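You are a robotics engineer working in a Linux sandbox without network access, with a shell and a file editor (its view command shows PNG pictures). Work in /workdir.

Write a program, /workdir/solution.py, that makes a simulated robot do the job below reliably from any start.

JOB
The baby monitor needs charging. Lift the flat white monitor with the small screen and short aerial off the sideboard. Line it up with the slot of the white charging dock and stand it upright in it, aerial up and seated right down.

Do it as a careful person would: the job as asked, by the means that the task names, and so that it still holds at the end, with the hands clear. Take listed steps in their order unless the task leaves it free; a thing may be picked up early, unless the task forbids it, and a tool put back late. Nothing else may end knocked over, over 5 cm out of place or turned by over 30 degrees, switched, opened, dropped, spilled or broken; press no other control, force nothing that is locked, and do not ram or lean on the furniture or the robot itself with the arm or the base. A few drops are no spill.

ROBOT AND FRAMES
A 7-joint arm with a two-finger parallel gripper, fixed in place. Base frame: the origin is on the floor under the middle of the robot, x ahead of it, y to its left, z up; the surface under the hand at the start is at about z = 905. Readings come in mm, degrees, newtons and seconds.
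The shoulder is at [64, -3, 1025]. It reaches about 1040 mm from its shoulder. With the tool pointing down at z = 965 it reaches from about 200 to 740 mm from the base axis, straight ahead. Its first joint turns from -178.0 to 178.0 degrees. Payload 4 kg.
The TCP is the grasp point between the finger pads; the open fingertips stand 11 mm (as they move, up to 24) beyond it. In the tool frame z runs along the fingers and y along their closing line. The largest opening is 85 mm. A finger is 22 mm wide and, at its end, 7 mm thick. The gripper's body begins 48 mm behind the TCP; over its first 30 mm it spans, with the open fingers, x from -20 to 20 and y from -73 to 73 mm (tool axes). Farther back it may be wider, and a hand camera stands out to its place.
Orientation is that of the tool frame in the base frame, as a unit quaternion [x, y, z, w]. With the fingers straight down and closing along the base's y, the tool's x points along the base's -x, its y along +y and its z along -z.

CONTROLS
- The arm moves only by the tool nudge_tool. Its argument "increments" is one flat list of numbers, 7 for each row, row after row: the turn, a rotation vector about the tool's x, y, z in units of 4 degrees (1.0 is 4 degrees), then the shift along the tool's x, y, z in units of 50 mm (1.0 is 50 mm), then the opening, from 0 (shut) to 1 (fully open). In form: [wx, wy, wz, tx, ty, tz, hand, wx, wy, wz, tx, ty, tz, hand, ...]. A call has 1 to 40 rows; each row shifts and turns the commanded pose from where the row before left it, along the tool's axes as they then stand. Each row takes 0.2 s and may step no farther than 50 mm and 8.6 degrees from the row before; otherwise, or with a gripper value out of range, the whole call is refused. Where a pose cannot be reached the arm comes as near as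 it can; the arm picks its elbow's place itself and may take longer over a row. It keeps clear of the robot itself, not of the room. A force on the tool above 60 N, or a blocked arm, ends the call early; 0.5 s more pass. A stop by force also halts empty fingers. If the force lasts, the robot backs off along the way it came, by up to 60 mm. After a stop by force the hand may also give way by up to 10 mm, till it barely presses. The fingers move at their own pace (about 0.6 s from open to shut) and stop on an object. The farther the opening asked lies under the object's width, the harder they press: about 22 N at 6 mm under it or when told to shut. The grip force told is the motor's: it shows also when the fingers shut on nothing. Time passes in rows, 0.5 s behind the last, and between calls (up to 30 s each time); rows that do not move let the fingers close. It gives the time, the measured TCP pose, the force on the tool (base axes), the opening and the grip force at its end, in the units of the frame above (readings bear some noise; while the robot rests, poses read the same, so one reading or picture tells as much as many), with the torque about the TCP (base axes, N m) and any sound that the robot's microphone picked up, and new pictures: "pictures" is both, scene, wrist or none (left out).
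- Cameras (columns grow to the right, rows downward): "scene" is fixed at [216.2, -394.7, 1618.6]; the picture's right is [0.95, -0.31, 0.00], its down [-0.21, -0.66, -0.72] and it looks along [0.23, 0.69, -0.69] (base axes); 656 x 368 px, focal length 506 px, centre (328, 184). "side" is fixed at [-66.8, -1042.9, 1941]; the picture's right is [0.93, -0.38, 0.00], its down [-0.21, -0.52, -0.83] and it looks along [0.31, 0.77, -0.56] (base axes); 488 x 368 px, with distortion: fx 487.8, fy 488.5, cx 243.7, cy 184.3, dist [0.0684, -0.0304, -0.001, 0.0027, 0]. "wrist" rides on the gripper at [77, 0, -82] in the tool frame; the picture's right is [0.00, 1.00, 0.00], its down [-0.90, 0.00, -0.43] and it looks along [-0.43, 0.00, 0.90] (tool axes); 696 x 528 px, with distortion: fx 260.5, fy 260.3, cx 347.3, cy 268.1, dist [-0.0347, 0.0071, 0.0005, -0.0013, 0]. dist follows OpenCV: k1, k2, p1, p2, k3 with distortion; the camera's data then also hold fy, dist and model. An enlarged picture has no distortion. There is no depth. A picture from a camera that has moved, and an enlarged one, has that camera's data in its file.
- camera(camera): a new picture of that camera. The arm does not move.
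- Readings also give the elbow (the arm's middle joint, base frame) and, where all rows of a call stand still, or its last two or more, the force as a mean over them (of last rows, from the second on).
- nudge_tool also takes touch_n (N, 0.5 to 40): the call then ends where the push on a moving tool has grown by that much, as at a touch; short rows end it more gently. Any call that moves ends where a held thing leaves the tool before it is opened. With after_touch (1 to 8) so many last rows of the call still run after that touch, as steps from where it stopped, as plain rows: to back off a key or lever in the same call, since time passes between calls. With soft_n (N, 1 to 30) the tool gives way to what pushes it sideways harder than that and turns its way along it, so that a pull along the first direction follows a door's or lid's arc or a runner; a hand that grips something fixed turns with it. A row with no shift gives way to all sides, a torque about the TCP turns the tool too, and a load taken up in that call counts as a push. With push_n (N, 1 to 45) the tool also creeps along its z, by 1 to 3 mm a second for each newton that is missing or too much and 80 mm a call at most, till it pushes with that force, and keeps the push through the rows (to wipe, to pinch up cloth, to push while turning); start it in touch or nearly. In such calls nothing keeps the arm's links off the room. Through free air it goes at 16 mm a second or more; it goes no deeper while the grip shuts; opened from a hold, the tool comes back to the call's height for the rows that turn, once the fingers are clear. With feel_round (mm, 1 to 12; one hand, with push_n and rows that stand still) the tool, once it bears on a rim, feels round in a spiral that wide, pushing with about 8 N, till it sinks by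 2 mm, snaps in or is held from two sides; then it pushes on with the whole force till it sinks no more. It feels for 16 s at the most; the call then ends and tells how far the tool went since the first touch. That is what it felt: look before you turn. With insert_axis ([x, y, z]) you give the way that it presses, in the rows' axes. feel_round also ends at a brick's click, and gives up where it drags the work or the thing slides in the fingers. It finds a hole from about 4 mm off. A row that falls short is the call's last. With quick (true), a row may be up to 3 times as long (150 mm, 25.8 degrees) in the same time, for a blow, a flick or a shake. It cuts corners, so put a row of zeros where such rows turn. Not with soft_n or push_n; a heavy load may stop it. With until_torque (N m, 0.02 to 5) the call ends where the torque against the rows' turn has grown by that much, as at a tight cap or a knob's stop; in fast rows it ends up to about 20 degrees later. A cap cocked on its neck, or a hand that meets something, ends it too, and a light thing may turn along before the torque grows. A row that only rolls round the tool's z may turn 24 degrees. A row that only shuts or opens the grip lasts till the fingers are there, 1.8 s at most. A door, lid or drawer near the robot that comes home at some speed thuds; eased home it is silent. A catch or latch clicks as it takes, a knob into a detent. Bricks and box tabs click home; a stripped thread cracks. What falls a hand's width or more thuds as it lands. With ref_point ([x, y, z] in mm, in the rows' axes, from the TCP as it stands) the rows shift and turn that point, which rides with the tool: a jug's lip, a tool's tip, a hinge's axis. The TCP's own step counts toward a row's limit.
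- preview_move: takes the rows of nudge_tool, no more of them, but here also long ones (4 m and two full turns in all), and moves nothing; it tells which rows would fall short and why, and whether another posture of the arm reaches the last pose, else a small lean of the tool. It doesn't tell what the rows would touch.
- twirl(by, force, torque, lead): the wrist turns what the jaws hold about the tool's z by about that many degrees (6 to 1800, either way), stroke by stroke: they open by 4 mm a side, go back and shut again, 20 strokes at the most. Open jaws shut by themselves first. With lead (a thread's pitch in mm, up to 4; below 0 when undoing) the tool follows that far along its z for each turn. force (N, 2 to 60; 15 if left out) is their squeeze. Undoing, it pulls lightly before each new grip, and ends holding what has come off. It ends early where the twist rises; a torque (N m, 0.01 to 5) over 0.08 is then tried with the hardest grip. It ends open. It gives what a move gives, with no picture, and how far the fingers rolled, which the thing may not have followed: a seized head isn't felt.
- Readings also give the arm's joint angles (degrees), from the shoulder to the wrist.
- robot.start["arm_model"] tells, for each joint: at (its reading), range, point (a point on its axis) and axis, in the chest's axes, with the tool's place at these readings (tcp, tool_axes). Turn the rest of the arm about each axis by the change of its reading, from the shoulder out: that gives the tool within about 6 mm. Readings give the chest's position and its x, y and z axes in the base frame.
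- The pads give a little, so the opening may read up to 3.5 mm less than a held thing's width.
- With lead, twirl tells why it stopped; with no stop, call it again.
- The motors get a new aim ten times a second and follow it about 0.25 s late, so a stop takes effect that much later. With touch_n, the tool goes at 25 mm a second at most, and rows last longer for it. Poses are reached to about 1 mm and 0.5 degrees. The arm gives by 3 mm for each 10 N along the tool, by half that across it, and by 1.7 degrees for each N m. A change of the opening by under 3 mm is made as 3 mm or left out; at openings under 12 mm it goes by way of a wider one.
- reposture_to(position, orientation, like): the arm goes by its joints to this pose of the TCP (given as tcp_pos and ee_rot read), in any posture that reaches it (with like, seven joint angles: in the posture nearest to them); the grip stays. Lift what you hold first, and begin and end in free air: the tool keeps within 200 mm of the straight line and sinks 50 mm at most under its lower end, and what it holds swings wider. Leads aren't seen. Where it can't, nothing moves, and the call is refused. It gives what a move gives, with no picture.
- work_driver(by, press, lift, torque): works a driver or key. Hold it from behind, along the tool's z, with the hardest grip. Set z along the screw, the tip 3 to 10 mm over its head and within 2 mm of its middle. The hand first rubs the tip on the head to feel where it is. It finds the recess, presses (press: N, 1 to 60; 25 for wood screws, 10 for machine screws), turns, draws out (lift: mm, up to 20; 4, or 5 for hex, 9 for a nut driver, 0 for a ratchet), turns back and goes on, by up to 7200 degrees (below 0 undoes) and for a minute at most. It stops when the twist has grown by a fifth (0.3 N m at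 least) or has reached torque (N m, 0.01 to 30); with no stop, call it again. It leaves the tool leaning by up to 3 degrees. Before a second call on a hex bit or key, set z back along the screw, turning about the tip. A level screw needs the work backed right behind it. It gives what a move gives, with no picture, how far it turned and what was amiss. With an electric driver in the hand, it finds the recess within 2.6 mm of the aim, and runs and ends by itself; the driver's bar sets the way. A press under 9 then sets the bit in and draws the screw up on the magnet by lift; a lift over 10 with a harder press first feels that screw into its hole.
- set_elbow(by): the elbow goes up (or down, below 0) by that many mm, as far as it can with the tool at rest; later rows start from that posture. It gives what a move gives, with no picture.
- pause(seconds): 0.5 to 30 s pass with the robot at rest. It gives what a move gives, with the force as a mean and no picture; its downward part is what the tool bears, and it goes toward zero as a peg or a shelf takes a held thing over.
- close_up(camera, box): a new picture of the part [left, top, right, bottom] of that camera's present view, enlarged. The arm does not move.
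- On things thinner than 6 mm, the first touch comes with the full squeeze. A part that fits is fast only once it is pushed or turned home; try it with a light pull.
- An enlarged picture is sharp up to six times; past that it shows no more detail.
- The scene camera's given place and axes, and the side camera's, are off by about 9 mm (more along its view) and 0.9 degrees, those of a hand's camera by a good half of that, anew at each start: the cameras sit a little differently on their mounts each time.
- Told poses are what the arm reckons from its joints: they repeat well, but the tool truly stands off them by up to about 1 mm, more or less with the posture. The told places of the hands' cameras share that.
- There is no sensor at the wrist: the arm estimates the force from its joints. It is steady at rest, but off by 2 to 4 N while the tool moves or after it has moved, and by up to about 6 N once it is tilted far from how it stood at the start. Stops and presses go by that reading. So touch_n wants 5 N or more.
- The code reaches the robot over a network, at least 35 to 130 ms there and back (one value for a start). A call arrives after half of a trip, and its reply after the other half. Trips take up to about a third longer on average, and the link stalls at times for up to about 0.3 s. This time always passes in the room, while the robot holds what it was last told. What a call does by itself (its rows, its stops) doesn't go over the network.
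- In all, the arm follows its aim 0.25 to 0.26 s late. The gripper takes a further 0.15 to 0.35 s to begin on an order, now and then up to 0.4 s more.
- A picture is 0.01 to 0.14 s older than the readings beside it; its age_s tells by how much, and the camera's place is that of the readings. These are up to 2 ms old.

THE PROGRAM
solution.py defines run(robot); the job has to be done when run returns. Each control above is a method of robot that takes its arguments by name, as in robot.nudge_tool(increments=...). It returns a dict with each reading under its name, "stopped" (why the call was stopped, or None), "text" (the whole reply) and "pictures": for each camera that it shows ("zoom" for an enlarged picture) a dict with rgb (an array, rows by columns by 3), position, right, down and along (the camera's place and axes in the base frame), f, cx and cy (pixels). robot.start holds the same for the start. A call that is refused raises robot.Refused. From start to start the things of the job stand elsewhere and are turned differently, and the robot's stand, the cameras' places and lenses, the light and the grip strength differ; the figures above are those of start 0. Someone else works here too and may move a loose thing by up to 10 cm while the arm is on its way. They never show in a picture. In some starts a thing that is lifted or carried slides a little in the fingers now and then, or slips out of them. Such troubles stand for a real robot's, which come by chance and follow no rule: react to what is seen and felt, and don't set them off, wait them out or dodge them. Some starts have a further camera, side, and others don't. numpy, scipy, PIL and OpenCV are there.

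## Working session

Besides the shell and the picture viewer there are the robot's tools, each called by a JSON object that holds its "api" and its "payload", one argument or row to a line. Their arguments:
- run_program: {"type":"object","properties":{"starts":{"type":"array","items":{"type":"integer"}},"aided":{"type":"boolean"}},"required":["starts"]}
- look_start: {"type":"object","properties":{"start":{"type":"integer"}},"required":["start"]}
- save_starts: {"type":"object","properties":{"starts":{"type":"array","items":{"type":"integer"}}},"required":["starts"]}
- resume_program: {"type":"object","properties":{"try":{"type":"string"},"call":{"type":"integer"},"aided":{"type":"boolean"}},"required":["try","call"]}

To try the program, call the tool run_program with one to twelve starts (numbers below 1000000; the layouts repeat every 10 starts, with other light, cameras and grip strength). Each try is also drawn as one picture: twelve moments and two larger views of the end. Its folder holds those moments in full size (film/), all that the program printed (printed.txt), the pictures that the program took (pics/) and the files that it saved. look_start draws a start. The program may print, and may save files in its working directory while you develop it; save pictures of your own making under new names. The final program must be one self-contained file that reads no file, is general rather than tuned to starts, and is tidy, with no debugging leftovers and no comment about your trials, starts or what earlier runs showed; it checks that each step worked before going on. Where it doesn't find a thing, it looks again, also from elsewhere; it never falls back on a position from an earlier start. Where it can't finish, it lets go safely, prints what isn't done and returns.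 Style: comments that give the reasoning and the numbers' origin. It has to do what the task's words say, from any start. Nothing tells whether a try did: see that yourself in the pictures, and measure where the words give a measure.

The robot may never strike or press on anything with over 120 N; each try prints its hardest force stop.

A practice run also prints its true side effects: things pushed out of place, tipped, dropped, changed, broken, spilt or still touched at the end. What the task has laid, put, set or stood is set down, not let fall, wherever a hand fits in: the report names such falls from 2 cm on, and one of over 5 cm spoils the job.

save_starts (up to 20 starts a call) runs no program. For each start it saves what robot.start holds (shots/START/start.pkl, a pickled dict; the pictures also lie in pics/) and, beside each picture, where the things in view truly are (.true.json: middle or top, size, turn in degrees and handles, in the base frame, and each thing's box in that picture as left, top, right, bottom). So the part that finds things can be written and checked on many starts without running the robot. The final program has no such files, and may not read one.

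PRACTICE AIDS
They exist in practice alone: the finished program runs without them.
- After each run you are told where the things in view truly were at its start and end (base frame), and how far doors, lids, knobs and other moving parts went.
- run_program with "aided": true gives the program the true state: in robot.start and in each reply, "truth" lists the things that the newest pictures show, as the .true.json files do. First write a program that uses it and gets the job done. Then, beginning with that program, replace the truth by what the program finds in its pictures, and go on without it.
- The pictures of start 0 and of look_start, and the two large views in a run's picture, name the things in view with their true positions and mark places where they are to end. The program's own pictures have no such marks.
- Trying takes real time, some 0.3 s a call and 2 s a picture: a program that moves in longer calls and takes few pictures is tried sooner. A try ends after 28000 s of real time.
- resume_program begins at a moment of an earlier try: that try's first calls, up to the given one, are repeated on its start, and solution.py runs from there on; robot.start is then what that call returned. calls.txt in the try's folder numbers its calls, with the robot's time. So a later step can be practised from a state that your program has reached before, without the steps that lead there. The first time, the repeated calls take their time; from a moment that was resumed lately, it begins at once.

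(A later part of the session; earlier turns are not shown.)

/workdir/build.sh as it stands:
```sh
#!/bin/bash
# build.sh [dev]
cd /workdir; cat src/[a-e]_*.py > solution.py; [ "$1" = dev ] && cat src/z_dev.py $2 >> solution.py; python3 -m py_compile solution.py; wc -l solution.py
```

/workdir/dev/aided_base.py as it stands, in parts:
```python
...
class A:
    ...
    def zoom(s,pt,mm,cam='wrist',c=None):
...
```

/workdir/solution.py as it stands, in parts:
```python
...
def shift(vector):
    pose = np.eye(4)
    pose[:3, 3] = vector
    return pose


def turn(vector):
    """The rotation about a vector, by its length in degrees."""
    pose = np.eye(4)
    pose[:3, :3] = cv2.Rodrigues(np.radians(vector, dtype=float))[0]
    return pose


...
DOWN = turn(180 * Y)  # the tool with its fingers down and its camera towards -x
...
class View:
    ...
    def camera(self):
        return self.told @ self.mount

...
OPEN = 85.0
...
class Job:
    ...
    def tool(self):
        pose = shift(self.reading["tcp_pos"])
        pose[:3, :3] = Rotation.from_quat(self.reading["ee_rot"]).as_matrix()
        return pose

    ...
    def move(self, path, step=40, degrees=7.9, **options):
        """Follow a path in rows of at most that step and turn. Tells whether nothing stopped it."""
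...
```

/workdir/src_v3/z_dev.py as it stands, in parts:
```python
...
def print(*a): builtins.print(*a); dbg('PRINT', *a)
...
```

{"api": "run_program", "payload": {
  "starts": [110,111,112,113,114,115,116,117,118,119,124,126]
}}

```text
start 110: the program ran to its end; ended at 52 s after 39 calls; force stops 0; side effects: none; picture: runs/023_start110/film.png
truly, at the start (base frame, mm): baby monitor middle [576.0, 15.0, 972.0], turned -51.0 degrees; baby monitor dock top [535.0, 162.0, 917.0], turned -73.0 degrees; baby monitor dock middle [535.0, 162.0, 920.0], turned -73.0 degrees; monitor dock cord middle [684.0, 175.0, 934.0]; monitor dock plug middle [742.0, 219.0, 1045.0], turned -45.0 degrees; monitor dock socket switch middle [780.0, 195.0, 1065.0], turned to 20.0 degrees (shut 0.0, open 20.0)
truly, at the end (base frame, mm): baby monitor middle [536.0, 162.0, 984.0], turned -73.0 degrees; baby monitor dock top [535.0, 162.0, 917.0], turned -73.0 degrees; baby monitor dock middle [535.0, 162.0, 920.0], turned -73.0 degrees; monitor dock plug middle [742.0, 219.0, 1045.0], turned -45.0 degrees; monitor dock cord middle [684.0, 175.0, 934.0]; monitor dock socket switch middle [780.0, 195.0, 1065.0], turned to 20.0 degrees (shut 0.0, open 20.0)
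truly, parts that move: monitor dock socket switch turns from 0 (shut) to 20 (open) degrees: 20 at the start, 20 to 20 on the way, 20 at the end; sideboard drawer slides from 0 (shut) to 260 (open) mm: 0 at the start, 0 to 0 on the way, 0 at the end
The monitor stands in its dock, seated right down.

start 111: the program ran to its end; ended at 119 s after 83 calls; force stops 0; side effects: none; picture: runs/023_start111/film.png
truly, at the start (base frame, mm): baby monitor middle [659.0, -134.0, 972.0], turned -61.0 degrees; baby monitor dock top [571.0, 127.0, 917.0], turned 38.0 degrees; baby monitor dock middle [571.0, 127.0, 920.0], turned 38.0 degrees; monitor dock cord middle [662.0, 183.0, 948.0]
truly, at the end (base frame, mm): baby monitor middle [572.0, 127.0, 984.0], turned 38.0 degrees; baby monitor dock top [571.0, 127.0, 917.0], turned 38.0 degrees; baby monitor dock middle [571.0, 127.0, 920.0], turned 38.0 degrees; monitor dock cord middle [662.0, 183.0, 948.0]; monitor dock plug middle [778.0, 184.0, 1045.0], turned -45.0 degrees; monitor dock socket switch middle [815.0, 159.0, 1065.0], turned to 20.0 degrees (shut 0.0, open 20.0)
truly, parts that move: monitor dock socket switch turns from 0 (shut) to 20 (open) degrees: 20 at the start, 20 to 20 on the way, 20 at the end; sideboard drawer slides from 0 (shut) to 260 (open) mm: 0 at the start, 0 to 0 on the way, 0 at the end
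The monitor has slid too far in the fingers.
The monitor stands in its dock, seated right down.

start 112: the program ran to its end; ended at 60 s after 43 calls; force stops 0; side effects: none; picture: runs/023_start112/film.png
truly, at the start (base frame, mm): baby monitor middle [532.0, -10.0, 972.0], turned 12.0 degrees; baby monitor dock top [605.0, 138.0, 917.0], turned 56.0 degrees; baby monitor dock middle [605.0, 138.0, 920.0], turned 56.0 degrees; monitor dock cord middle [662.0, 213.0, 932.0]
truly, at the end (base frame, mm): baby monitor middle [605.0, 138.0, 984.0], turned 56.0 degrees; baby monitor dock top [605.0, 138.0, 917.0], turned 56.0 degrees; baby monitor dock middle [605.0, 138.0, 920.0], turned 56.0 degrees; monitor dock cord middle [662.0, 213.0, 932.0]; monitor dock plug middle [742.0, 219.0, 1045.0], turned -45.0 degrees; monitor dock socket switch middle [780.0, 195.0, 1065.0], turned to 20.0 degrees (shut 0.0, open 20.0)
truly, parts that move: monitor dock socket switch turns from 0 (shut) to 20 (open) degrees: 20 at the start, 20 to 20 on the way, 20 at the end; sideboard drawer slides from 0 (shut) to 260 (open) mm: 0 at the start, 0 to 0 on the way, 0 at the end
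The monitor stands in its dock, seated right down.

start 113: the program ran to its end; ended at 75 s after 53 calls; force stops 0; side effects: none; picture: runs/023_start113/film.png
truly, at the start (base frame, mm): baby monitor middle [525.0, 4.0, 972.0], turned -168.0 degrees; baby monitor dock top [642.0, 232.0, 917.0], turned 39.0 degrees; baby monitor dock middle [642.0, 232.0, 920.0], turned 39.0 degrees; monitor dock cord middle [673.0, 285.0, 954.0]; monitor dock plug middle [742.0, 219.0, 1045.0], turned -45.0 degrees; monitor dock socket switch middle [780.0, 195.0, 1065.0], turned to 20.0 degrees (shut 0.0, open 20.0)
truly, at the end (base frame, mm): baby monitor middle [643.0, 232.0, 984.0], turned 39.0 degrees; baby monitor dock top [642.0, 232.0, 917.0], turned 39.0 degrees; monitor dock plug middle [742.0, 219.0, 1045.0], turned -45.0 degrees; baby monitor dock middle [642.0, 232.0, 920.0], turned 39.0 degrees; monitor dock cord middle [673.0, 285.0, 954.0]; monitor dock socket switch middle [780.0, 195.0, 1065.0], turned to 20.0 degrees (shut 0.0, open 20.0)
truly, parts that move: monitor dock socket switch turns from 0 (shut) to 20 (open) degrees: 20 at the start, 20 to 20 on the way, 20 at the end; sideboard drawer slides from 0 (shut) to 260 (open) mm: 0 at the start, 0 to 0 on the way, 0 at the end
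The monitor stands in its dock, seated right down.

start 114: the program ran to its end; ended at 207 s after 141 calls; force stops 0; side effects: none; picture: runs/023_start114/film.png
truly, at the start (base frame, mm): baby monitor middle [547.0, -58.0, 972.0], turned 34.0 degrees; baby monitor dock top [798.0, 49.0, 917.0], turned 120.0 degrees
truly, at the end (base frame, mm): baby monitor middle [798.0, 50.0, 984.0], turned 119.0 degrees; baby monitor dock top [798.0, 49.0, 917.0], turned 120.0 degrees; monitor dock plug middle [778.0, 184.0, 1045.0], turned -45.0 degrees; monitor dock socket switch middle [815.0, 159.0, 1065.0], turned to 20.0 degrees (shut 0.0, open 20.0); monitor dock cord middle [759.0, 128.0, 932.0]; baby monitor dock middle [798.0, 49.0, 920.0], turned 120.0 degrees
truly, parts that move: monitor dock socket switch turns from 0 (shut) to 20 (open) degrees: 20 at the start, 20 to 20 on the way, 20 at the end; sideboard drawer slides from 0 (shut) to 260 (open) mm: 0 at the start, 0 to 0 on the way, 0 at the end; radio volume knob turns from 0 (shut) to 270 (open) degrees: 0 at the start, 0 to 0 on the way, 0 at the end
The monitor has slid too far in the fingers.
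The monitor slipped out of the fingers.
The monitor has slid in the fingers; allowing for it.
The monitor stands in its dock, seated right down.

start 115: the program ran to its end; ended at 80 s after 61 calls; force stops 0; side effects: none; picture: runs/023_start115/film.png
truly, at the start (base frame, mm): baby monitor middle [540.0, -15.0, 972.0], turned -81.0 degrees; baby monitor dock top [535.0, 162.0, 917.0], turned 40.0 degrees; baby monitor dock middle [535.0, 162.0, 920.0], turned 40.0 degrees; monitor dock cord middle [625.0, 218.0, 949.0]
truly, at the end (base frame, mm): baby monitor middle [535.0, 161.0, 984.0], turned 41.0 degrees; baby monitor dock top [535.0, 162.0, 917.0], turned 40.0 degrees; baby monitor dock middle [535.0, 162.0, 920.0], turned 40.0 degrees; monitor dock cord middle [625.0, 218.0, 949.0]; monitor dock plug middle [742.0, 219.0, 1045.0], turned -45.0 degrees; monitor dock socket switch middle [780.0, 195.0, 1065.0], turned to 20.0 degrees (shut 0.0, open 20.0)
truly, parts that move: monitor dock socket switch turns from 0 (shut) to 20 (open) degrees: 20 at the start, 20 to 20 on the way, 20 at the end; sideboard drawer slides from 0 (shut) to 260 (open) mm: 0 at the start, 0 to 0 on the way, 0 at the end
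The monitor stands in its dock, seated right down.

start 116: the program ran to its end; ended at 103 s after 65 calls; force stops 0; side effects: none; picture: runs/023_start116/film.png
truly, at the start (base frame, mm): baby monitor middle [680.0, -265.0, 972.0], turned 127.0 degrees; baby monitor dock top [589.0, 152.0, 917.0], turned 98.0 degrees; baby monitor dock middle [589.0, 152.0, 920.0], turned 98.0 degrees; monitor dock cord middle [628.0, 202.0, 950.0]; monitor dock plug middle [742.0, 219.0, 1045.0], turned -45.0 degrees
truly, at the end (base frame, mm): baby monitor middle [589.0, 151.0, 984.0], turned 99.0 degrees; baby monitor dock top [589.0, 152.0, 917.0], turned 98.0 degrees; baby monitor dock middle [589.0, 152.0, 920.0], turned 98.0 degrees; monitor dock cord middle [628.0, 202.0, 950.0]; monitor dock plug middle [742.0, 219.0, 1045.0], turned -45.0 degrees; monitor dock socket switch middle [780.0, 195.0, 1065.0], turned to 20.0 degrees (shut 0.0, open 20.0)
truly, parts that move: monitor dock socket switch turns from 0 (shut) to 20 (open) degrees: 20 at the start, 20 to 20 on the way, 20 at the end; sideboard drawer slides from 0 (shut) to 260 (open) mm: 0 at the start, 0 to 0 on the way, 0 at the end; radio volume knob turns from 0 (shut) to 270 (open) degrees: 0 at the start, 0 to 0 on the way, 0 at the end; radio tuning knob turns from 0 (shut) to 270 (open) degrees: 0 at the start, 0 to 0 on the way, 0 at the end
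The monitor has slid in the fingers; allowing for it.
The monitor slipped out of the fingers.
The monitor has slid in the fingers; allowing for it.
The monitor stands in its dock, seated right down.

start 117: the program ran to its end; ended at 67 s after 45 calls; force stops 0; side effects: none; picture: runs/023_start117/film.png
truly, at the start (base frame, mm): baby monitor middle [581.0, -42.0, 972.0], turned -6.0 degrees; baby monitor dock top [623.0, 116.0, 917.0], turned 73.0 degrees; baby monitor dock middle [623.0, 116.0, 920.0], turned 73.0 degrees
truly, at the end (base frame, mm): baby monitor middle [622.0, 117.0, 984.0], turned 73.0 degrees; baby monitor dock top [623.0, 116.0, 917.0], turned 73.0 degrees; baby monitor dock middle [623.0, 116.0, 920.0], turned 73.0 degrees; monitor dock cord middle [675.0, 175.0, 941.0]; monitor dock plug middle [778.0, 184.0, 1045.0], turned -45.0 degrees; monitor dock socket switch middle [815.0, 159.0, 1065.0], turned to 20.0 degrees (shut 0.0, open 20.0)
truly, parts that move: monitor dock socket switch turns from 0 (shut) to 20 (open) degrees: 20 at the start, 20 to 20 on the way, 20 at the end
The monitor stands in its dock, seated right down.

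start 118: the program ran to its end; ended at 274 s after 178 calls; force stops 0; side effects: none; picture: runs/023_start118/film.png
truly, at the start (base frame, mm): baby monitor middle [701.0, -180.0, 972.0], turned -153.0 degrees; baby monitor dock top [538.0, 163.0, 917.0], turned 173.0 degrees; baby monitor dock middle [538.0, 163.0, 920.0], turned 173.0 degrees; monitor dock cord middle [633.0, 160.0, 960.0]; monitor dock plug middle [742.0, 219.0, 1045.0], turned -45.0 degrees
truly, at the end (base frame, mm): baby monitor middle [539.0, 163.0, 984.0], turned 174.0 degrees; baby monitor dock top [538.0, 163.0, 917.0], turned 173.0 degrees; baby monitor dock middle [538.0, 163.0, 920.0], turned 173.0 degrees; monitor dock cord middle [633.0, 160.0, 960.0]; monitor dock plug middle [742.0, 219.0, 1045.0], turned -45.0 degrees; monitor dock socket switch middle [780.0, 195.0, 1065.0], turned to 20.0 degrees (shut 0.0, open 20.0)
truly, parts that move: monitor dock socket switch turns from 0 (shut) to 20 (open) degrees: 20 at the start, 20 to 20 on the way, 20 at the end; radio volume knob turns from 0 (shut) to 270 (open) degrees: 0 at the start, 0 to 0 on the way, 0 at the end; radio tuning knob turns from 0 (shut) to 270 (open) degrees: 0 at the start, 0 to 0 on the way, 0 at the end
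The monitor has slid in the fingers; allowing for it.
The monitor slipped out of the fingers.
The monitor has slid too far in the fingers.
The monitor has slid too far in the fingers.
The monitor has slid in the fingers; allowing for it.
The monitor slipped out of the fingers.
The monitor has slid too far in the fingers.
The monitor slipped out of the fingers.
The monitor stands in its dock, seated right down.

start 119: the program ran to its end; ended at 105 s after 72 calls; force stops 0; side effects: none; picture: runs/023_start119/film.png
truly, at the start (base frame, mm): baby monitor middle [470.0, 324.0, 972.0], turned -42.0 degrees; baby monitor dock top [309.0, 523.0, 917.0], turned 145.0 degrees; baby monitor dock middle [309.0, 523.0, 920.0], turned 145.0 degrees; monitor dock cord middle [309.0, 585.0, 950.0]
truly, at the end (base frame, mm): baby monitor middle [310.0, 524.0, 985.0], turned 143.0 degrees; baby monitor dock top [305.0, 525.0, 917.0], turned 143.0 degrees; baby monitor dock middle [305.0, 525.0, 920.0], turned 143.0 degrees; monitor dock cord middle [304.0, 587.0, 951.0]; monitor dock plug middle [370.0, 679.0, 1045.0], turned 0.0 degrees; monitor dock socket switch middle [414.0, 689.0, 1065.0], turned to 20.0 degrees (shut 0.0, open 20.0)
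truly, parts that move: monitor dock socket switch turns from 0 (shut) to 20 (open) degrees: 20 at the start, 20 to 20 on the way, 20 at the end; sideboard drawer slides from 0 (shut) to 260 (open) mm: 0 at the start, 0 to 0 on the way, 0 at the end
The cord lies across the slot; moving it aside.
The monitor stands in its dock, seated right down.

start 124: the program ran to its end; ended at 78 s after 51 calls; force stops 0; side effects: none; picture: runs/023_start124/film.png
truly, at the start (base frame, mm): baby monitor middle [547.0, -58.0, 972.0], turned 34.0 degrees; baby monitor dock top [798.0, 49.0, 917.0], turned 120.0 degrees; monitor dock plug middle [778.0, 184.0, 1045.0], turned -45.0 degrees
truly, at the end (base frame, mm): baby monitor middle [799.0, 51.0, 984.0], turned 119.0 degrees; baby monitor dock top [798.0, 49.0, 917.0], turned 120.0 degrees; monitor dock plug middle [778.0, 184.0, 1045.0], turned -45.0 degrees; monitor dock socket switch middle [815.0, 159.0, 1065.0], turned to 20.0 degrees (shut 0.0, open 20.0); monitor dock cord middle [759.0, 128.0, 932.0]; baby monitor dock middle [798.0, 49.0, 920.0], turned 120.0 degrees
truly, parts that move: monitor dock socket switch turns from 0 (shut) to 20 (open) degrees: 20 at the start, 20 to 20 on the way, 20 at the end; sideboard drawer slides from 0 (shut) to 260 (open) mm: 0 at the start, 0 to 0 on the way, 0 at the end
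The monitor stands in its dock, seated right down.

start 126: the program ran to its end; ended at 67 s after 43 calls; force stops 0; side effects: none; picture: runs/023_start126/film.png
truly, at the start (base frame, mm): baby monitor middle [680.0, -265.0, 972.0], turned 127.0 degrees; baby monitor dock top [589.0, 152.0, 917.0], turned 98.0 degrees
truly, at the end (base frame, mm): baby monitor middle [588.0, 153.0, 984.0], turned 98.0 degrees; baby monitor dock top [589.0, 152.0, 917.0], turned 98.0 degrees; baby monitor dock middle [589.0, 152.0, 920.0], turned 98.0 degrees; monitor dock cord middle [628.0, 202.0, 950.0]; monitor dock plug middle [742.0, 219.0, 1045.0], turned -45.0 degrees; monitor dock socket switch middle [780.0, 195.0, 1065.0], turned to 20.0 degrees (shut 0.0, open 20.0)
truly, parts that move: monitor dock socket switch turns from 0 (shut) to 20 (open) degrees: 20 at the start, 20 to 20 on the way, 20 at the end; sideboard drawer slides from 0 (shut) to 260 (open) mm: 0 at the start, 0 to 0 on the way, 0 at the end; radio volume knob turns from 0 (shut) to 270 (open) degrees: 0 at the start, 0 to 0 on the way, 0 at the end; radio tuning knob turns from 0 (shut) to 270 (open) degrees: 0 at the start, 0 to 0 on the way, 0 at the end
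The monitor stands in its dock, seated right down.
```

View /workdir/runs/023_start119/film.png

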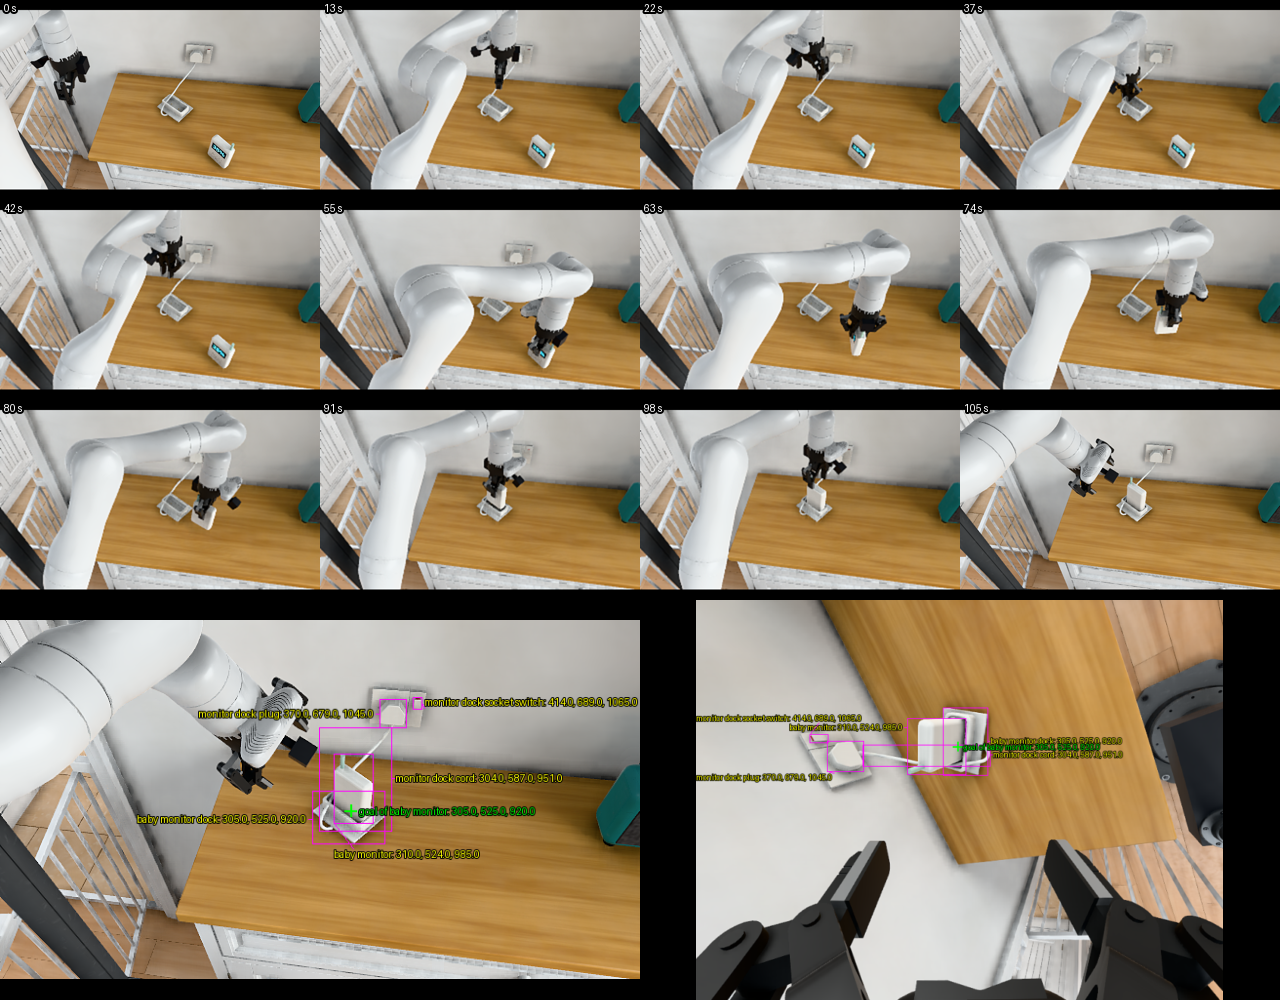

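View /workdir/runs/023_start118/film.png

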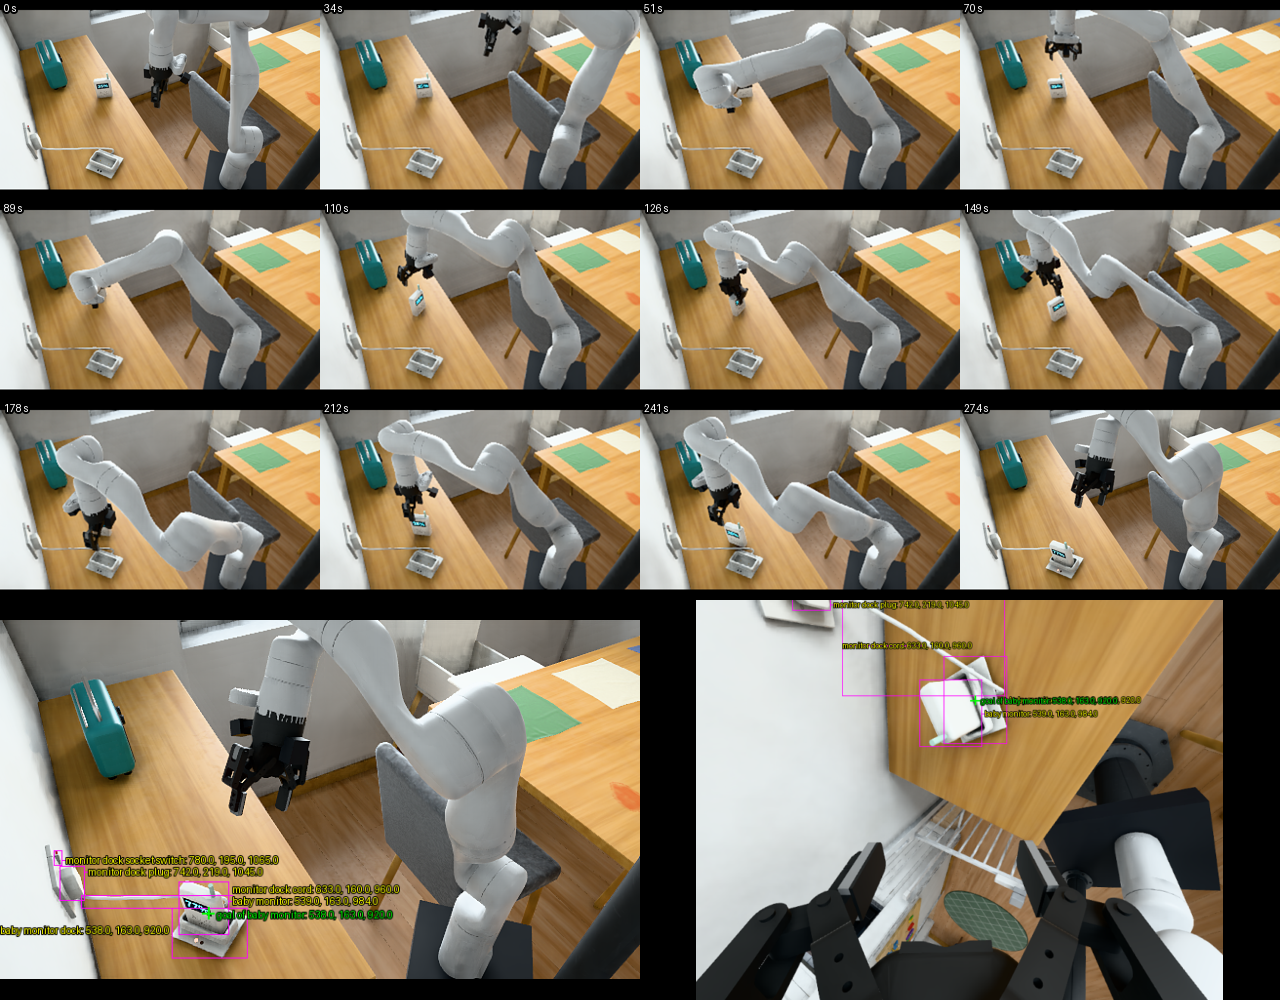

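```bash
cd /workdir && python3 - <<'EOF'
from PIL import Image, ImageDraw
import glob
runs=sorted(glob.glob('runs/023_*'))
W,H=420,420
im=Image.new('RGB',(W*4,H*3))
for i,d in enumerate(runs):
    f=sorted(glob.glob(d+'/pics/*zoom.png'))[-1]
    p=Image.open(f); p.thumbnail((W,H)); ImageDraw.Draw(p).text((4,4),d[-8:],fill='red'); im.paste(p,(i%4*W,i//4*H))
im.save('/tmp/ends.png')
EOF
```

```text
(no output)
```

View /tmp/ends.png

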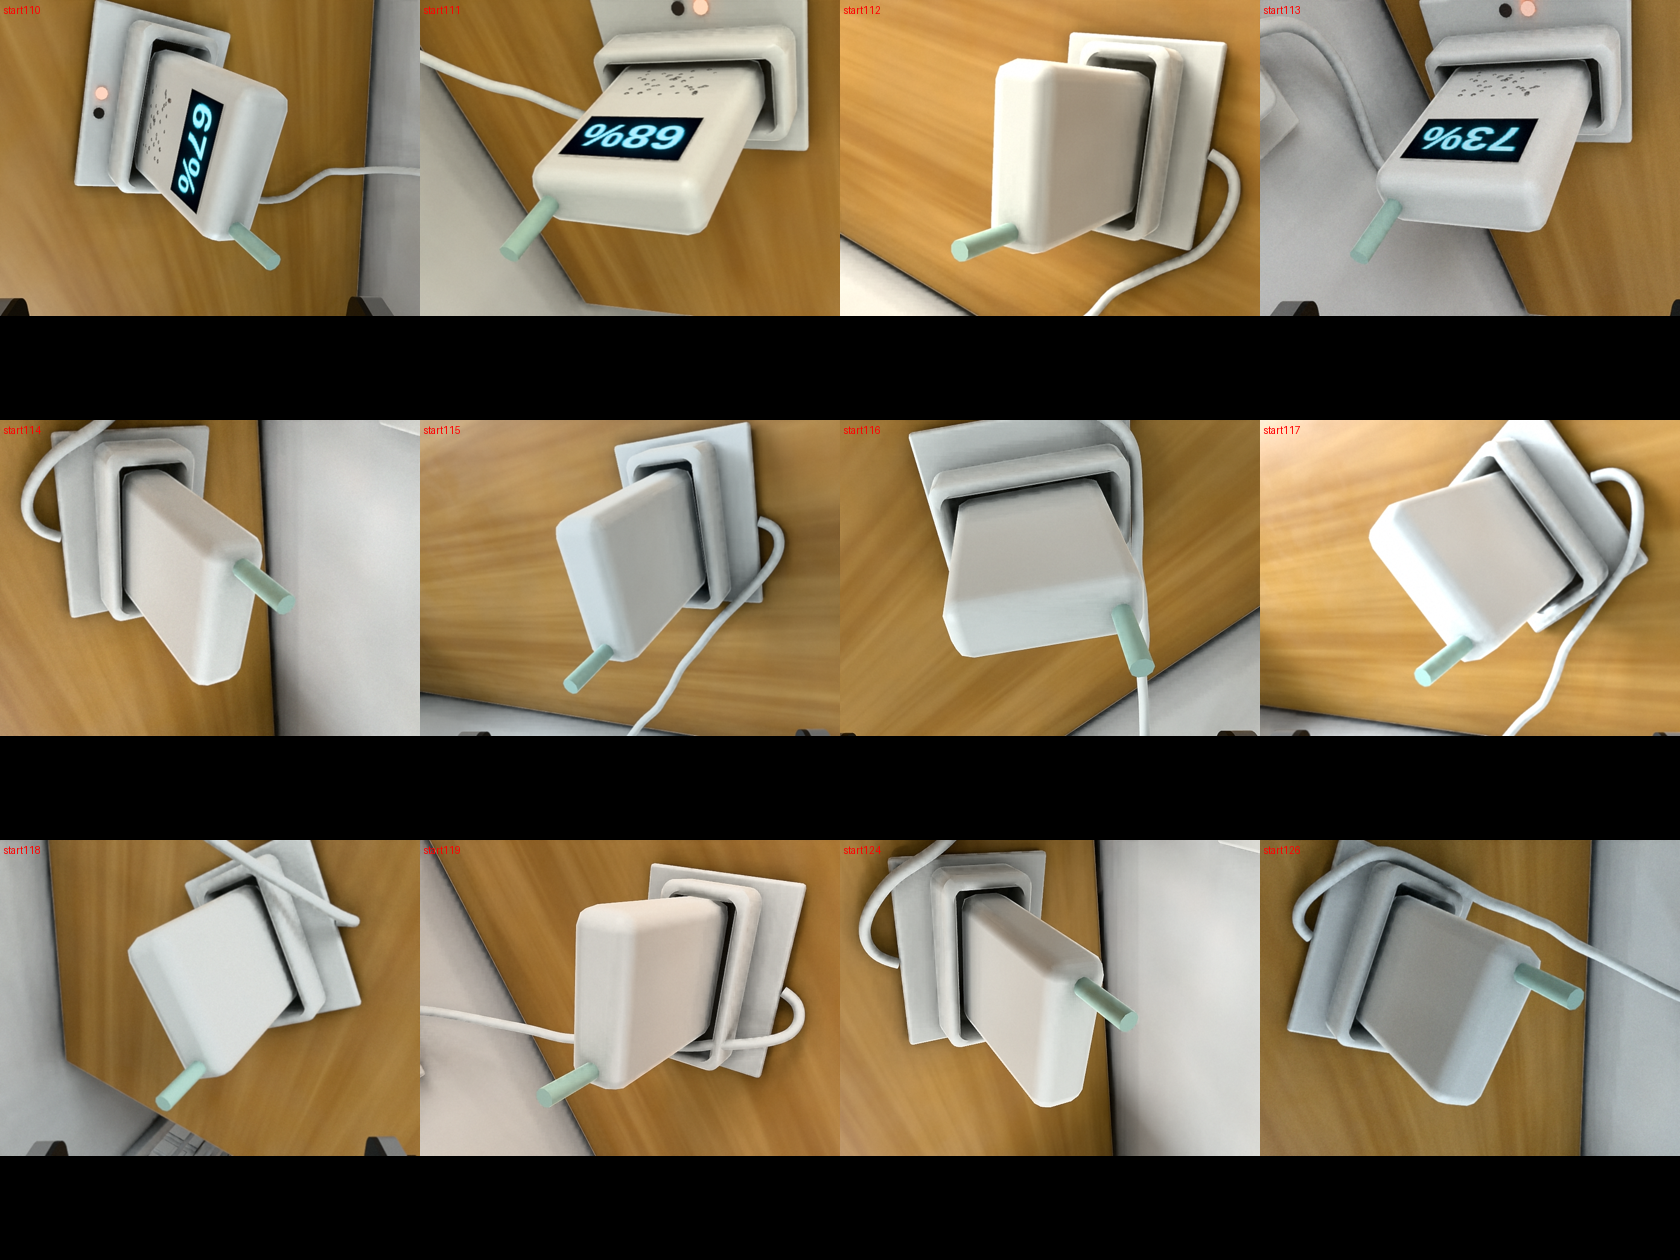

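```bash
cd /workdir && cp solution.py solution_023.py && cat src/[a-d]_*.py > solution.py && cat >> solution.py <<'EOF'


def run(robot):
    job = Job.__new__(Job); job.robot, job.reading, job.grip, job.opening = robot, robot.start, None, OPEN
    goal = shift([335, 555, 1170]) @ turn((53 - 180) * Z) @ DOWN
    print(job.tool.round(2), job.joints)
    job.reading = robot.reposture_to(position=[260, 400, 1200], orientation=Rotation.from_matrix(goal[:3, :3]).as_quat().tolist())
    job.move([goal])
    robot.camera(camera='wrist')
    robot.close_up(camera='wrist', box=[230, 130, 470, 330])
EOF
```

```text
(no output)
```

{"api": "resume_program", "payload": {
  "try": "023_start119",
  "call": 72
}}

```text
start 119: the program ran to its end; ended at 112 s after 4 calls; force stops 0; side effects: none; picture: runs/024_start119/film.png
truly, at the start (base frame, mm): baby monitor middle [470.0, 324.0, 972.0], turned -42.0 degrees; baby monitor dock top [309.0, 523.0, 917.0], turned 145.0 degrees; baby monitor dock middle [309.0, 523.0, 920.0], turned 145.0 degrees; monitor dock cord middle [309.0, 585.0, 950.0]
truly, at the end (base frame, mm): baby monitor middle [310.0, 524.0, 985.0], turned 143.0 degrees; baby monitor dock top [305.0, 525.0, 917.0], turned 143.0 degrees; monitor dock plug middle [370.0, 679.0, 1045.0], turned 0.0 degrees; monitor dock cord middle [304.0, 587.0, 951.0]; monitor dock socket switch middle [414.0, 689.0, 1065.0], turned to 20.0 degrees (shut 0.0, open 20.0); baby monitor dock middle [305.0, 525.0, 920.0], turned 143.0 degrees
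truly, parts that move: monitor dock socket switch turns from 0 (shut) to 20 (open) degrees: 20 at the start, 20 to 20 on the way, 20 at the end; sideboard drawer slides from 0 (shut) to 260 (open) mm: 0 at the start, 0 to 0 on the way, 0 at the end
[[ 8.7000e-01 -4.3000e-01  2.5000e-01  2.1480e+02]
 [-5.0000e-01 -7.5000e-01  4.3000e-01  3.9610e+02]
 [ 0.0000e+00 -5.0000e-01 -8.7000e-01  1.1854e+03]
 [ 0.0000e+00  0.0000e+00  0.0000e+00  1.0000e+00]] [ 113.5   -8.    33.6   94.7   15.6   63.9 -112.4]
```

```bash
cd /workdir && ./build.sh && cmp solution.py solution_023.py && ls runs/024_start119/pics | tail -6 && cp $(ls runs/024_start119/pics/*zoom.png | tail -1) /tmp/z.png
```

```text
1303 solution.py
093_wrist.json
093_wrist.png
094_zoom.json
094_zoom.png
```

View /tmp/z.png

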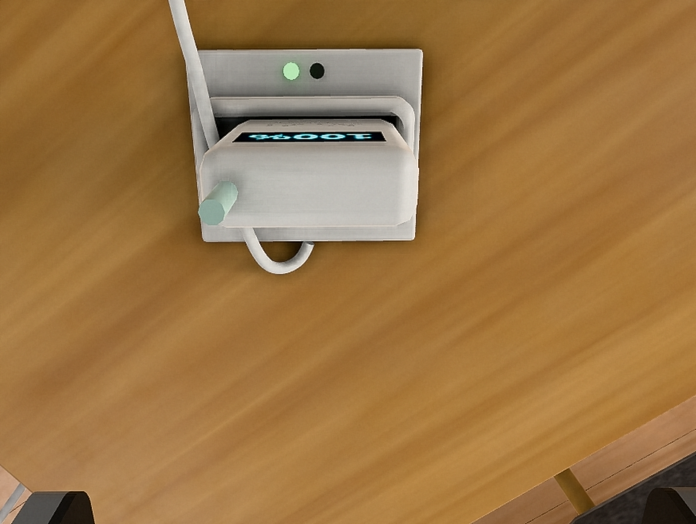

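{"api": "run_program", "payload": {
  "starts": [130,131,132,133,134,135,136,137,138,139,148,149]
}}

```text
start 130: the program ran to its end; ended at 57 s after 43 calls; force stops 0; side effects: none; picture: runs/025_start130/film.png
truly, at the start (base frame, mm): baby monitor middle [576.0, 15.0, 972.0], turned -51.0 degrees; baby monitor dock top [535.0, 162.0, 917.0], turned -73.0 degrees
truly, at the end (base frame, mm): baby monitor middle [535.0, 163.0, 984.0], turned -73.0 degrees; baby monitor dock top [535.0, 162.0, 917.0], turned -73.0 degrees; baby monitor dock middle [535.0, 162.0, 920.0], turned -73.0 degrees; monitor dock plug middle [742.0, 219.0, 1045.0], turned -45.0 degrees; monitor dock cord middle [684.0, 175.0, 934.0]; monitor dock socket switch middle [780.0, 195.0, 1065.0], turned to 20.0 degrees (shut 0.0, open 20.0)
truly, parts that move: monitor dock socket switch turns from 0 (shut) to 20 (open) degrees: 20 at the start, 20 to 20 on the way, 20 at the end; sideboard drawer slides from 0 (shut) to 260 (open) mm: 0 at the start, 0 to 0 on the way, 0 at the end
The monitor has slid in the fingers; allowing for it.
The monitor stands in its dock, seated right down.

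start 131: the program ran to its end; ended at 92 s after 67 calls; force stops 0; side effects: none; picture: runs/025_start131/film.png
truly, at the start (base frame, mm): baby monitor middle [659.0, -134.0, 972.0], turned -61.0 degrees; baby monitor dock top [571.0, 127.0, 917.0], turned 38.0 degrees; baby monitor dock middle [571.0, 127.0, 920.0], turned 38.0 degrees
truly, at the end (base frame, mm): baby monitor middle [572.0, 127.0, 984.0], turned 38.0 degrees; baby monitor dock top [571.0, 127.0, 917.0], turned 38.0 degrees; baby monitor dock middle [571.0, 127.0, 920.0], turned 38.0 degrees; monitor dock cord middle [662.0, 183.0, 948.0]; monitor dock plug middle [778.0, 184.0, 1045.0], turned -45.0 degrees; monitor dock socket switch middle [815.0, 159.0, 1065.0], turned to 20.0 degrees (shut 0.0, open 20.0)
truly, parts that move: monitor dock socket switch turns from 0 (shut) to 20 (open) degrees: 20 at the start, 20 to 20 on the way, 20 at the end; sideboard drawer slides from 0 (shut) to 260 (open) mm: 0 at the start, 0 to 0 on the way, 0 at the end
The monitor stands in its dock, seated right down.

start 132: the program ran to its end; ended at 87 s after 63 calls; force stops 0; side effects: none; picture: runs/025_start132/film.png
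truly, at the start (base frame, mm): baby monitor middle [532.0, -10.0, 972.0], turned 12.0 degrees; baby monitor dock top [605.0, 138.0, 917.0], turned 56.0 degrees
truly, at the end (base frame, mm): baby monitor middle [604.0, 137.0, 984.0], turned 56.0 degrees; baby monitor dock top [605.0, 138.0, 917.0], turned 56.0 degrees; baby monitor dock middle [605.0, 138.0, 920.0], turned 56.0 degrees; monitor dock cord middle [662.0, 213.0, 932.0]; monitor dock plug middle [742.0, 219.0, 1045.0], turned -45.0 degrees; monitor dock socket switch middle [780.0, 195.0, 1065.0], turned to 20.0 degrees (shut 0.0, open 20.0)
truly, parts that move: monitor dock socket switch turns from 0 (shut) to 20 (open) degrees: 20 at the start, 20 to 20 on the way, 20 at the end; sideboard drawer slides from 0 (shut) to 260 (open) mm: 0 at the start, 0 to 0 on the way, 0 at the end
The monitor has slid too far in the fingers.
The monitor has slid in the fingers; allowing for it.
The monitor stands in its dock, seated right down.

start 133: the program ran to its end; ended at 80 s after 53 calls; force stops 0; side effects: none; picture: runs/025_start133/film.png
truly, at the start (base frame, mm): baby monitor middle [525.0, 4.0, 972.0], turned -168.0 degrees; baby monitor dock top [642.0, 232.0, 917.0], turned 39.0 degrees; baby monitor dock middle [642.0, 232.0, 920.0], turned 39.0 degrees; monitor dock plug middle [742.0, 219.0, 1045.0], turned -45.0 degrees; monitor dock cord middle [673.0, 285.0, 954.0]; monitor dock socket switch middle [780.0, 195.0, 1065.0], turned to 20.0 degrees (shut 0.0, open 20.0)
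truly, at the end (base frame, mm): baby monitor middle [644.0, 232.0, 984.0], turned 39.0 degrees; baby monitor dock top [642.0, 232.0, 917.0], turned 39.0 degrees; monitor dock plug middle [742.0, 219.0, 1045.0], turned -45.0 degrees; baby monitor dock middle [642.0, 232.0, 920.0], turned 39.0 degrees; monitor dock cord middle [673.0, 285.0, 954.0]; monitor dock socket switch middle [780.0, 195.0, 1065.0], turned to 20.0 degrees (shut 0.0, open 20.0)
truly, parts that move: monitor dock socket switch turns from 0 (shut) to 20 (open) degrees: 20 at the start, 20 to 20 on the way, 20 at the end
The monitor stands in its dock, seated right down.

start 134: the program ran to its end; ended at 109 s after 65 calls; force stops 0; side effects: none; picture: runs/025_start134/film.png
truly, at the start (base frame, mm): baby monitor middle [547.0, -58.0, 972.0], turned 34.0 degrees; baby monitor dock top [798.0, 49.0, 917.0], turned 120.0 degrees
truly, at the end (base frame, mm): baby monitor middle [798.0, 48.0, 984.0], turned 120.0 degrees; baby monitor dock top [798.0, 49.0, 917.0], turned 120.0 degrees; monitor dock plug middle [778.0, 184.0, 1045.0], turned -45.0 degrees; monitor dock socket switch middle [815.0, 159.0, 1065.0], turned to 20.0 degrees (shut 0.0, open 20.0); monitor dock cord middle [759.0, 128.0, 932.0]; baby monitor dock middle [798.0, 49.0, 920.0], turned 120.0 degrees
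truly, parts that move: monitor dock socket switch turns from 0 (shut) to 20 (open) degrees: 20 at the start, 20 to 20 on the way, 20 at the end; sideboard drawer slides from 0 (shut) to 260 (open) mm: 0 at the start, 0 to 0 on the way, 0 at the end
The monitor has slid too far in the fingers.
The monitor stands in its dock, seated right down.

start 135: the program ran to its end; ended at 85 s after 61 calls; force stops 0; side effects: none; picture: runs/025_start135/film.png
truly, at the start (base frame, mm): baby monitor middle [540.0, -15.0, 972.0], turned -81.0 degrees; baby monitor dock top [535.0, 162.0, 917.0], turned 40.0 degrees; baby monitor dock middle [535.0, 162.0, 920.0], turned 40.0 degrees
truly, at the end (base frame, mm): baby monitor middle [535.0, 162.0, 984.0], turned 39.0 degrees; baby monitor dock top [535.0, 162.0, 917.0], turned 40.0 degrees; baby monitor dock middle [535.0, 162.0, 920.0], turned 40.0 degrees; monitor dock cord middle [625.0, 218.0, 949.0]; monitor dock plug middle [742.0, 219.0, 1045.0], turned -45.0 degrees; monitor dock socket switch middle [780.0, 195.0, 1065.0], turned to 20.0 degrees (shut 0.0, open 20.0)
truly, parts that move: monitor dock socket switch turns from 0 (shut) to 20 (open) degrees: 20 at the start, 20 to 20 on the way, 20 at the end
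The monitor stands in its dock, seated right down.

start 136: the program ran to its end; ended at 70 s after 43 calls; force stops 0; side effects: none; picture: runs/025_start136/film.png
truly, at the start (base frame, mm): baby monitor middle [680.0, -265.0, 972.0], turned 127.0 degrees; baby monitor dock top [589.0, 152.0, 917.0], turned 98.0 degrees
truly, at the end (base frame, mm): baby monitor middle [590.0, 153.0, 984.0], turned 98.0 degrees; baby monitor dock top [589.0, 152.0, 917.0], turned 98.0 degrees; baby monitor dock middle [589.0, 152.0, 920.0], turned 98.0 degrees; monitor dock cord middle [628.0, 202.0, 950.0]; monitor dock plug middle [742.0, 219.0, 1045.0], turned -45.0 degrees; monitor dock socket switch middle [780.0, 195.0, 1065.0], turned to 20.0 degrees (shut 0.0, open 20.0)
truly, parts that move: monitor dock socket switch turns from 0 (shut) to 20 (open) degrees: 20 at the start, 20 to 20 on the way, 20 at the end; sideboard drawer slides from 0 (shut) to 260 (open) mm: 0 at the start, 0 to 0 on the way, 0 at the end; radio volume knob turns from 0 (shut) to 270 (open) degrees: 0 at the start, 0 to 0 on the way, 0 at the end; radio tuning knob turns from 0 (shut) to 270 (open) degrees: 0 at the start, 0 to 0 on the way, 0 at the end
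The monitor stands in its dock, seated right down.

start 137: the program ran to its end; ended at 123 s after 81 calls; force stops 0; side effects: none; picture: runs/025_start137/film.png
truly, at the start (base frame, mm): baby monitor middle [581.0, -42.0, 972.0], turned -6.0 degrees; baby monitor dock top [623.0, 116.0, 917.0], turned 73.0 degrees; baby monitor dock middle [623.0, 116.0, 920.0], turned 73.0 degrees
truly, at the end (base frame, mm): baby monitor middle [624.0, 116.0, 984.0], turned 73.0 degrees; baby monitor dock top [623.0, 116.0, 917.0], turned 73.0 degrees; baby monitor dock middle [623.0, 116.0, 920.0], turned 73.0 degrees; monitor dock cord middle [675.0, 175.0, 941.0]; monitor dock plug middle [778.0, 184.0, 1045.0], turned -45.0 degrees; monitor dock socket switch middle [815.0, 159.0, 1065.0], turned to 20.0 degrees (shut 0.0, open 20.0)
truly, parts that move: monitor dock socket switch turns from 0 (shut) to 20 (open) degrees: 20 at the start, 20 to 20 on the way, 20 at the end; sideboard drawer slides from 0 (shut) to 260 (open) mm: 0 at the start, 0 to 0 on the way, 0 at the end
The monitor has slid too far in the fingers.
The monitor has slid too far in the fingers.
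The monitor stands in its dock, seated right down.

start 138: the program ran to its end; ended at 118 s after 67 calls; force stops 0; side effects: none; picture: runs/025_start138/film.png
truly, at the start (base frame, mm): baby monitor middle [701.0, -180.0, 972.0], turned -153.0 degrees; baby monitor dock top [538.0, 163.0, 917.0], turned 173.0 degrees
truly, at the end (base frame, mm): baby monitor middle [538.0, 163.0, 984.0], turned 173.0 degrees; baby monitor dock top [538.0, 163.0, 917.0], turned 173.0 degrees; baby monitor dock middle [538.0, 163.0, 920.0], turned 173.0 degrees; monitor dock cord middle [633.0, 160.0, 960.0]; monitor dock plug middle [742.0, 219.0, 1045.0], turned -45.0 degrees; monitor dock socket switch middle [780.0, 195.0, 1065.0], turned to 20.0 degrees (shut 0.0, open 20.0)
truly, parts that move: monitor dock socket switch turns from 0 (shut) to 20 (open) degrees: 20 at the start, 20 to 20 on the way, 20 at the end; sideboard drawer slides from 0 (shut) to 260 (open) mm: 0 at the start, 0 to 0 on the way, 0 at the end; radio volume knob turns from 0 (shut) to 270 (open) degrees: 0 at the start, 0 to 0 on the way, 0 at the end; radio tuning knob turns from 0 (shut) to 270 (open) degrees: 0 at the start, 0 to 0 on the way, 0 at the end
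The monitor has slid too far in the fingers.
The monitor stands in its dock, seated right down.

start 139: the program ran to its end; ended at 187 s after 135 calls; force stops 0; side effects: none; picture: runs/025_start139/film.png
truly, at the start (base frame, mm): baby monitor middle [470.0, 324.0, 972.0], turned -42.0 degrees; baby monitor dock top [308.0, 523.0, 917.0], turned 145.0 degrees
truly, at the end (base frame, mm): baby monitor middle [310.0, 523.0, 984.0], turned 143.0 degrees; baby monitor dock top [305.0, 524.0, 917.0], turned 143.0 degrees; baby monitor dock middle [305.0, 524.0, 920.0], turned 143.0 degrees; monitor dock cord middle [305.0, 586.0, 950.0]; monitor dock plug middle [370.0, 680.0, 1045.0], turned 0.0 degrees; monitor dock socket switch middle [414.0, 689.0, 1065.0], turned to 20.0 degrees (shut 0.0, open 20.0)
truly, parts that move: monitor dock socket switch turns from 0 (shut) to 20 (open) degrees: 20 at the start, 20 to 20 on the way, 20 at the end; sideboard drawer slides from 0 (shut) to 260 (open) mm: 0 at the start, 0 to 0 on the way, 0 at the end
The cord lies across the slot; moving it aside.
The monitor has slid too far in the fingers.
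The monitor has slid too far in the fingers.
The monitor has slid too far in the fingers.
The monitor has slid in the fingers; allowing for it.
The monitor stands in its dock, seated right down.

start 148: the program ran to its end; ended at 69 s after 43 calls; force stops 0; side effects: none; picture: runs/025_start148/film.png
truly, at the start (base frame, mm): baby monitor middle [701.0, -180.0, 972.0], turned -153.0 degrees; baby monitor dock top [538.0, 163.0, 917.0], turned 173.0 degrees
truly, at the end (base frame, mm): baby monitor middle [539.0, 163.0, 984.0], turned 174.0 degrees; baby monitor dock top [538.0, 163.0, 917.0], turned 173.0 degrees; baby monitor dock middle [538.0, 163.0, 920.0], turned 173.0 degrees; monitor dock cord middle [633.0, 160.0, 960.0]; monitor dock plug middle [742.0, 219.0, 1045.0], turned -45.0 degrees; monitor dock socket switch middle [780.0, 195.0, 1065.0], turned to 20.0 degrees (shut 0.0, open 20.0)
truly, parts that move: monitor dock socket switch turns from 0 (shut) to 20 (open) degrees: 20 at the start, 20 to 20 on the way, 20 at the end; sideboard drawer slides from 0 (shut) to 260 (open) mm: 0 at the start, 0 to 0 on the way, 0 at the end; radio volume knob turns from 0 (shut) to 270 (open) degrees: 0 at the start, 0 to 0 on the way, 0 at the end; radio tuning knob turns from 0 (shut) to 270 (open) degrees: 0 at the start, 0 to 0 on the way, 0 at the end
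The monitor stands in its dock, seated right down.

start 149: the program ran to its end; ended at 164 s after 107 calls; force stops 0; side effects: none; picture: runs/025_start149/film.png
truly, at the start (base frame, mm): baby monitor middle [470.0, 324.0, 972.0], turned -42.0 degrees; baby monitor dock top [309.0, 523.0, 917.0], turned 145.0 degrees; baby monitor dock middle [309.0, 523.0, 920.0], turned 145.0 degrees; monitor dock cord middle [309.0, 585.0, 950.0]; monitor dock plug middle [370.0, 679.0, 1045.0], turned 0.0 degrees
truly, at the end (base frame, mm): baby monitor middle [307.0, 519.0, 984.0], turned 138.0 degrees; baby monitor dock top [303.0, 522.0, 917.0], turned 138.0 degrees; baby monitor dock middle [303.0, 522.0, 920.0], turned 138.0 degrees; monitor dock cord middle [304.0, 586.0, 950.0]; monitor dock plug middle [370.0, 679.0, 1045.0], turned 0.0 degrees; monitor dock socket switch middle [414.0, 689.0, 1065.0], turned to 20.0 degrees (shut 0.0, open 20.0)
truly, parts that move: monitor dock socket switch turns from 0 (shut) to 20 (open) degrees: 20 at the start, 20 to 20 on the way, 20 at the end; sideboard drawer slides from 0 (shut) to 260 (open) mm: 0 at the start, 0 to 0 on the way, 0 at the end
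The cord lies across the slot; moving it aside.
The monitor has slid in the fingers; allowing for it.
The monitor has slid too far in the fingers.
The monitor stands in its dock, seated right down.
```

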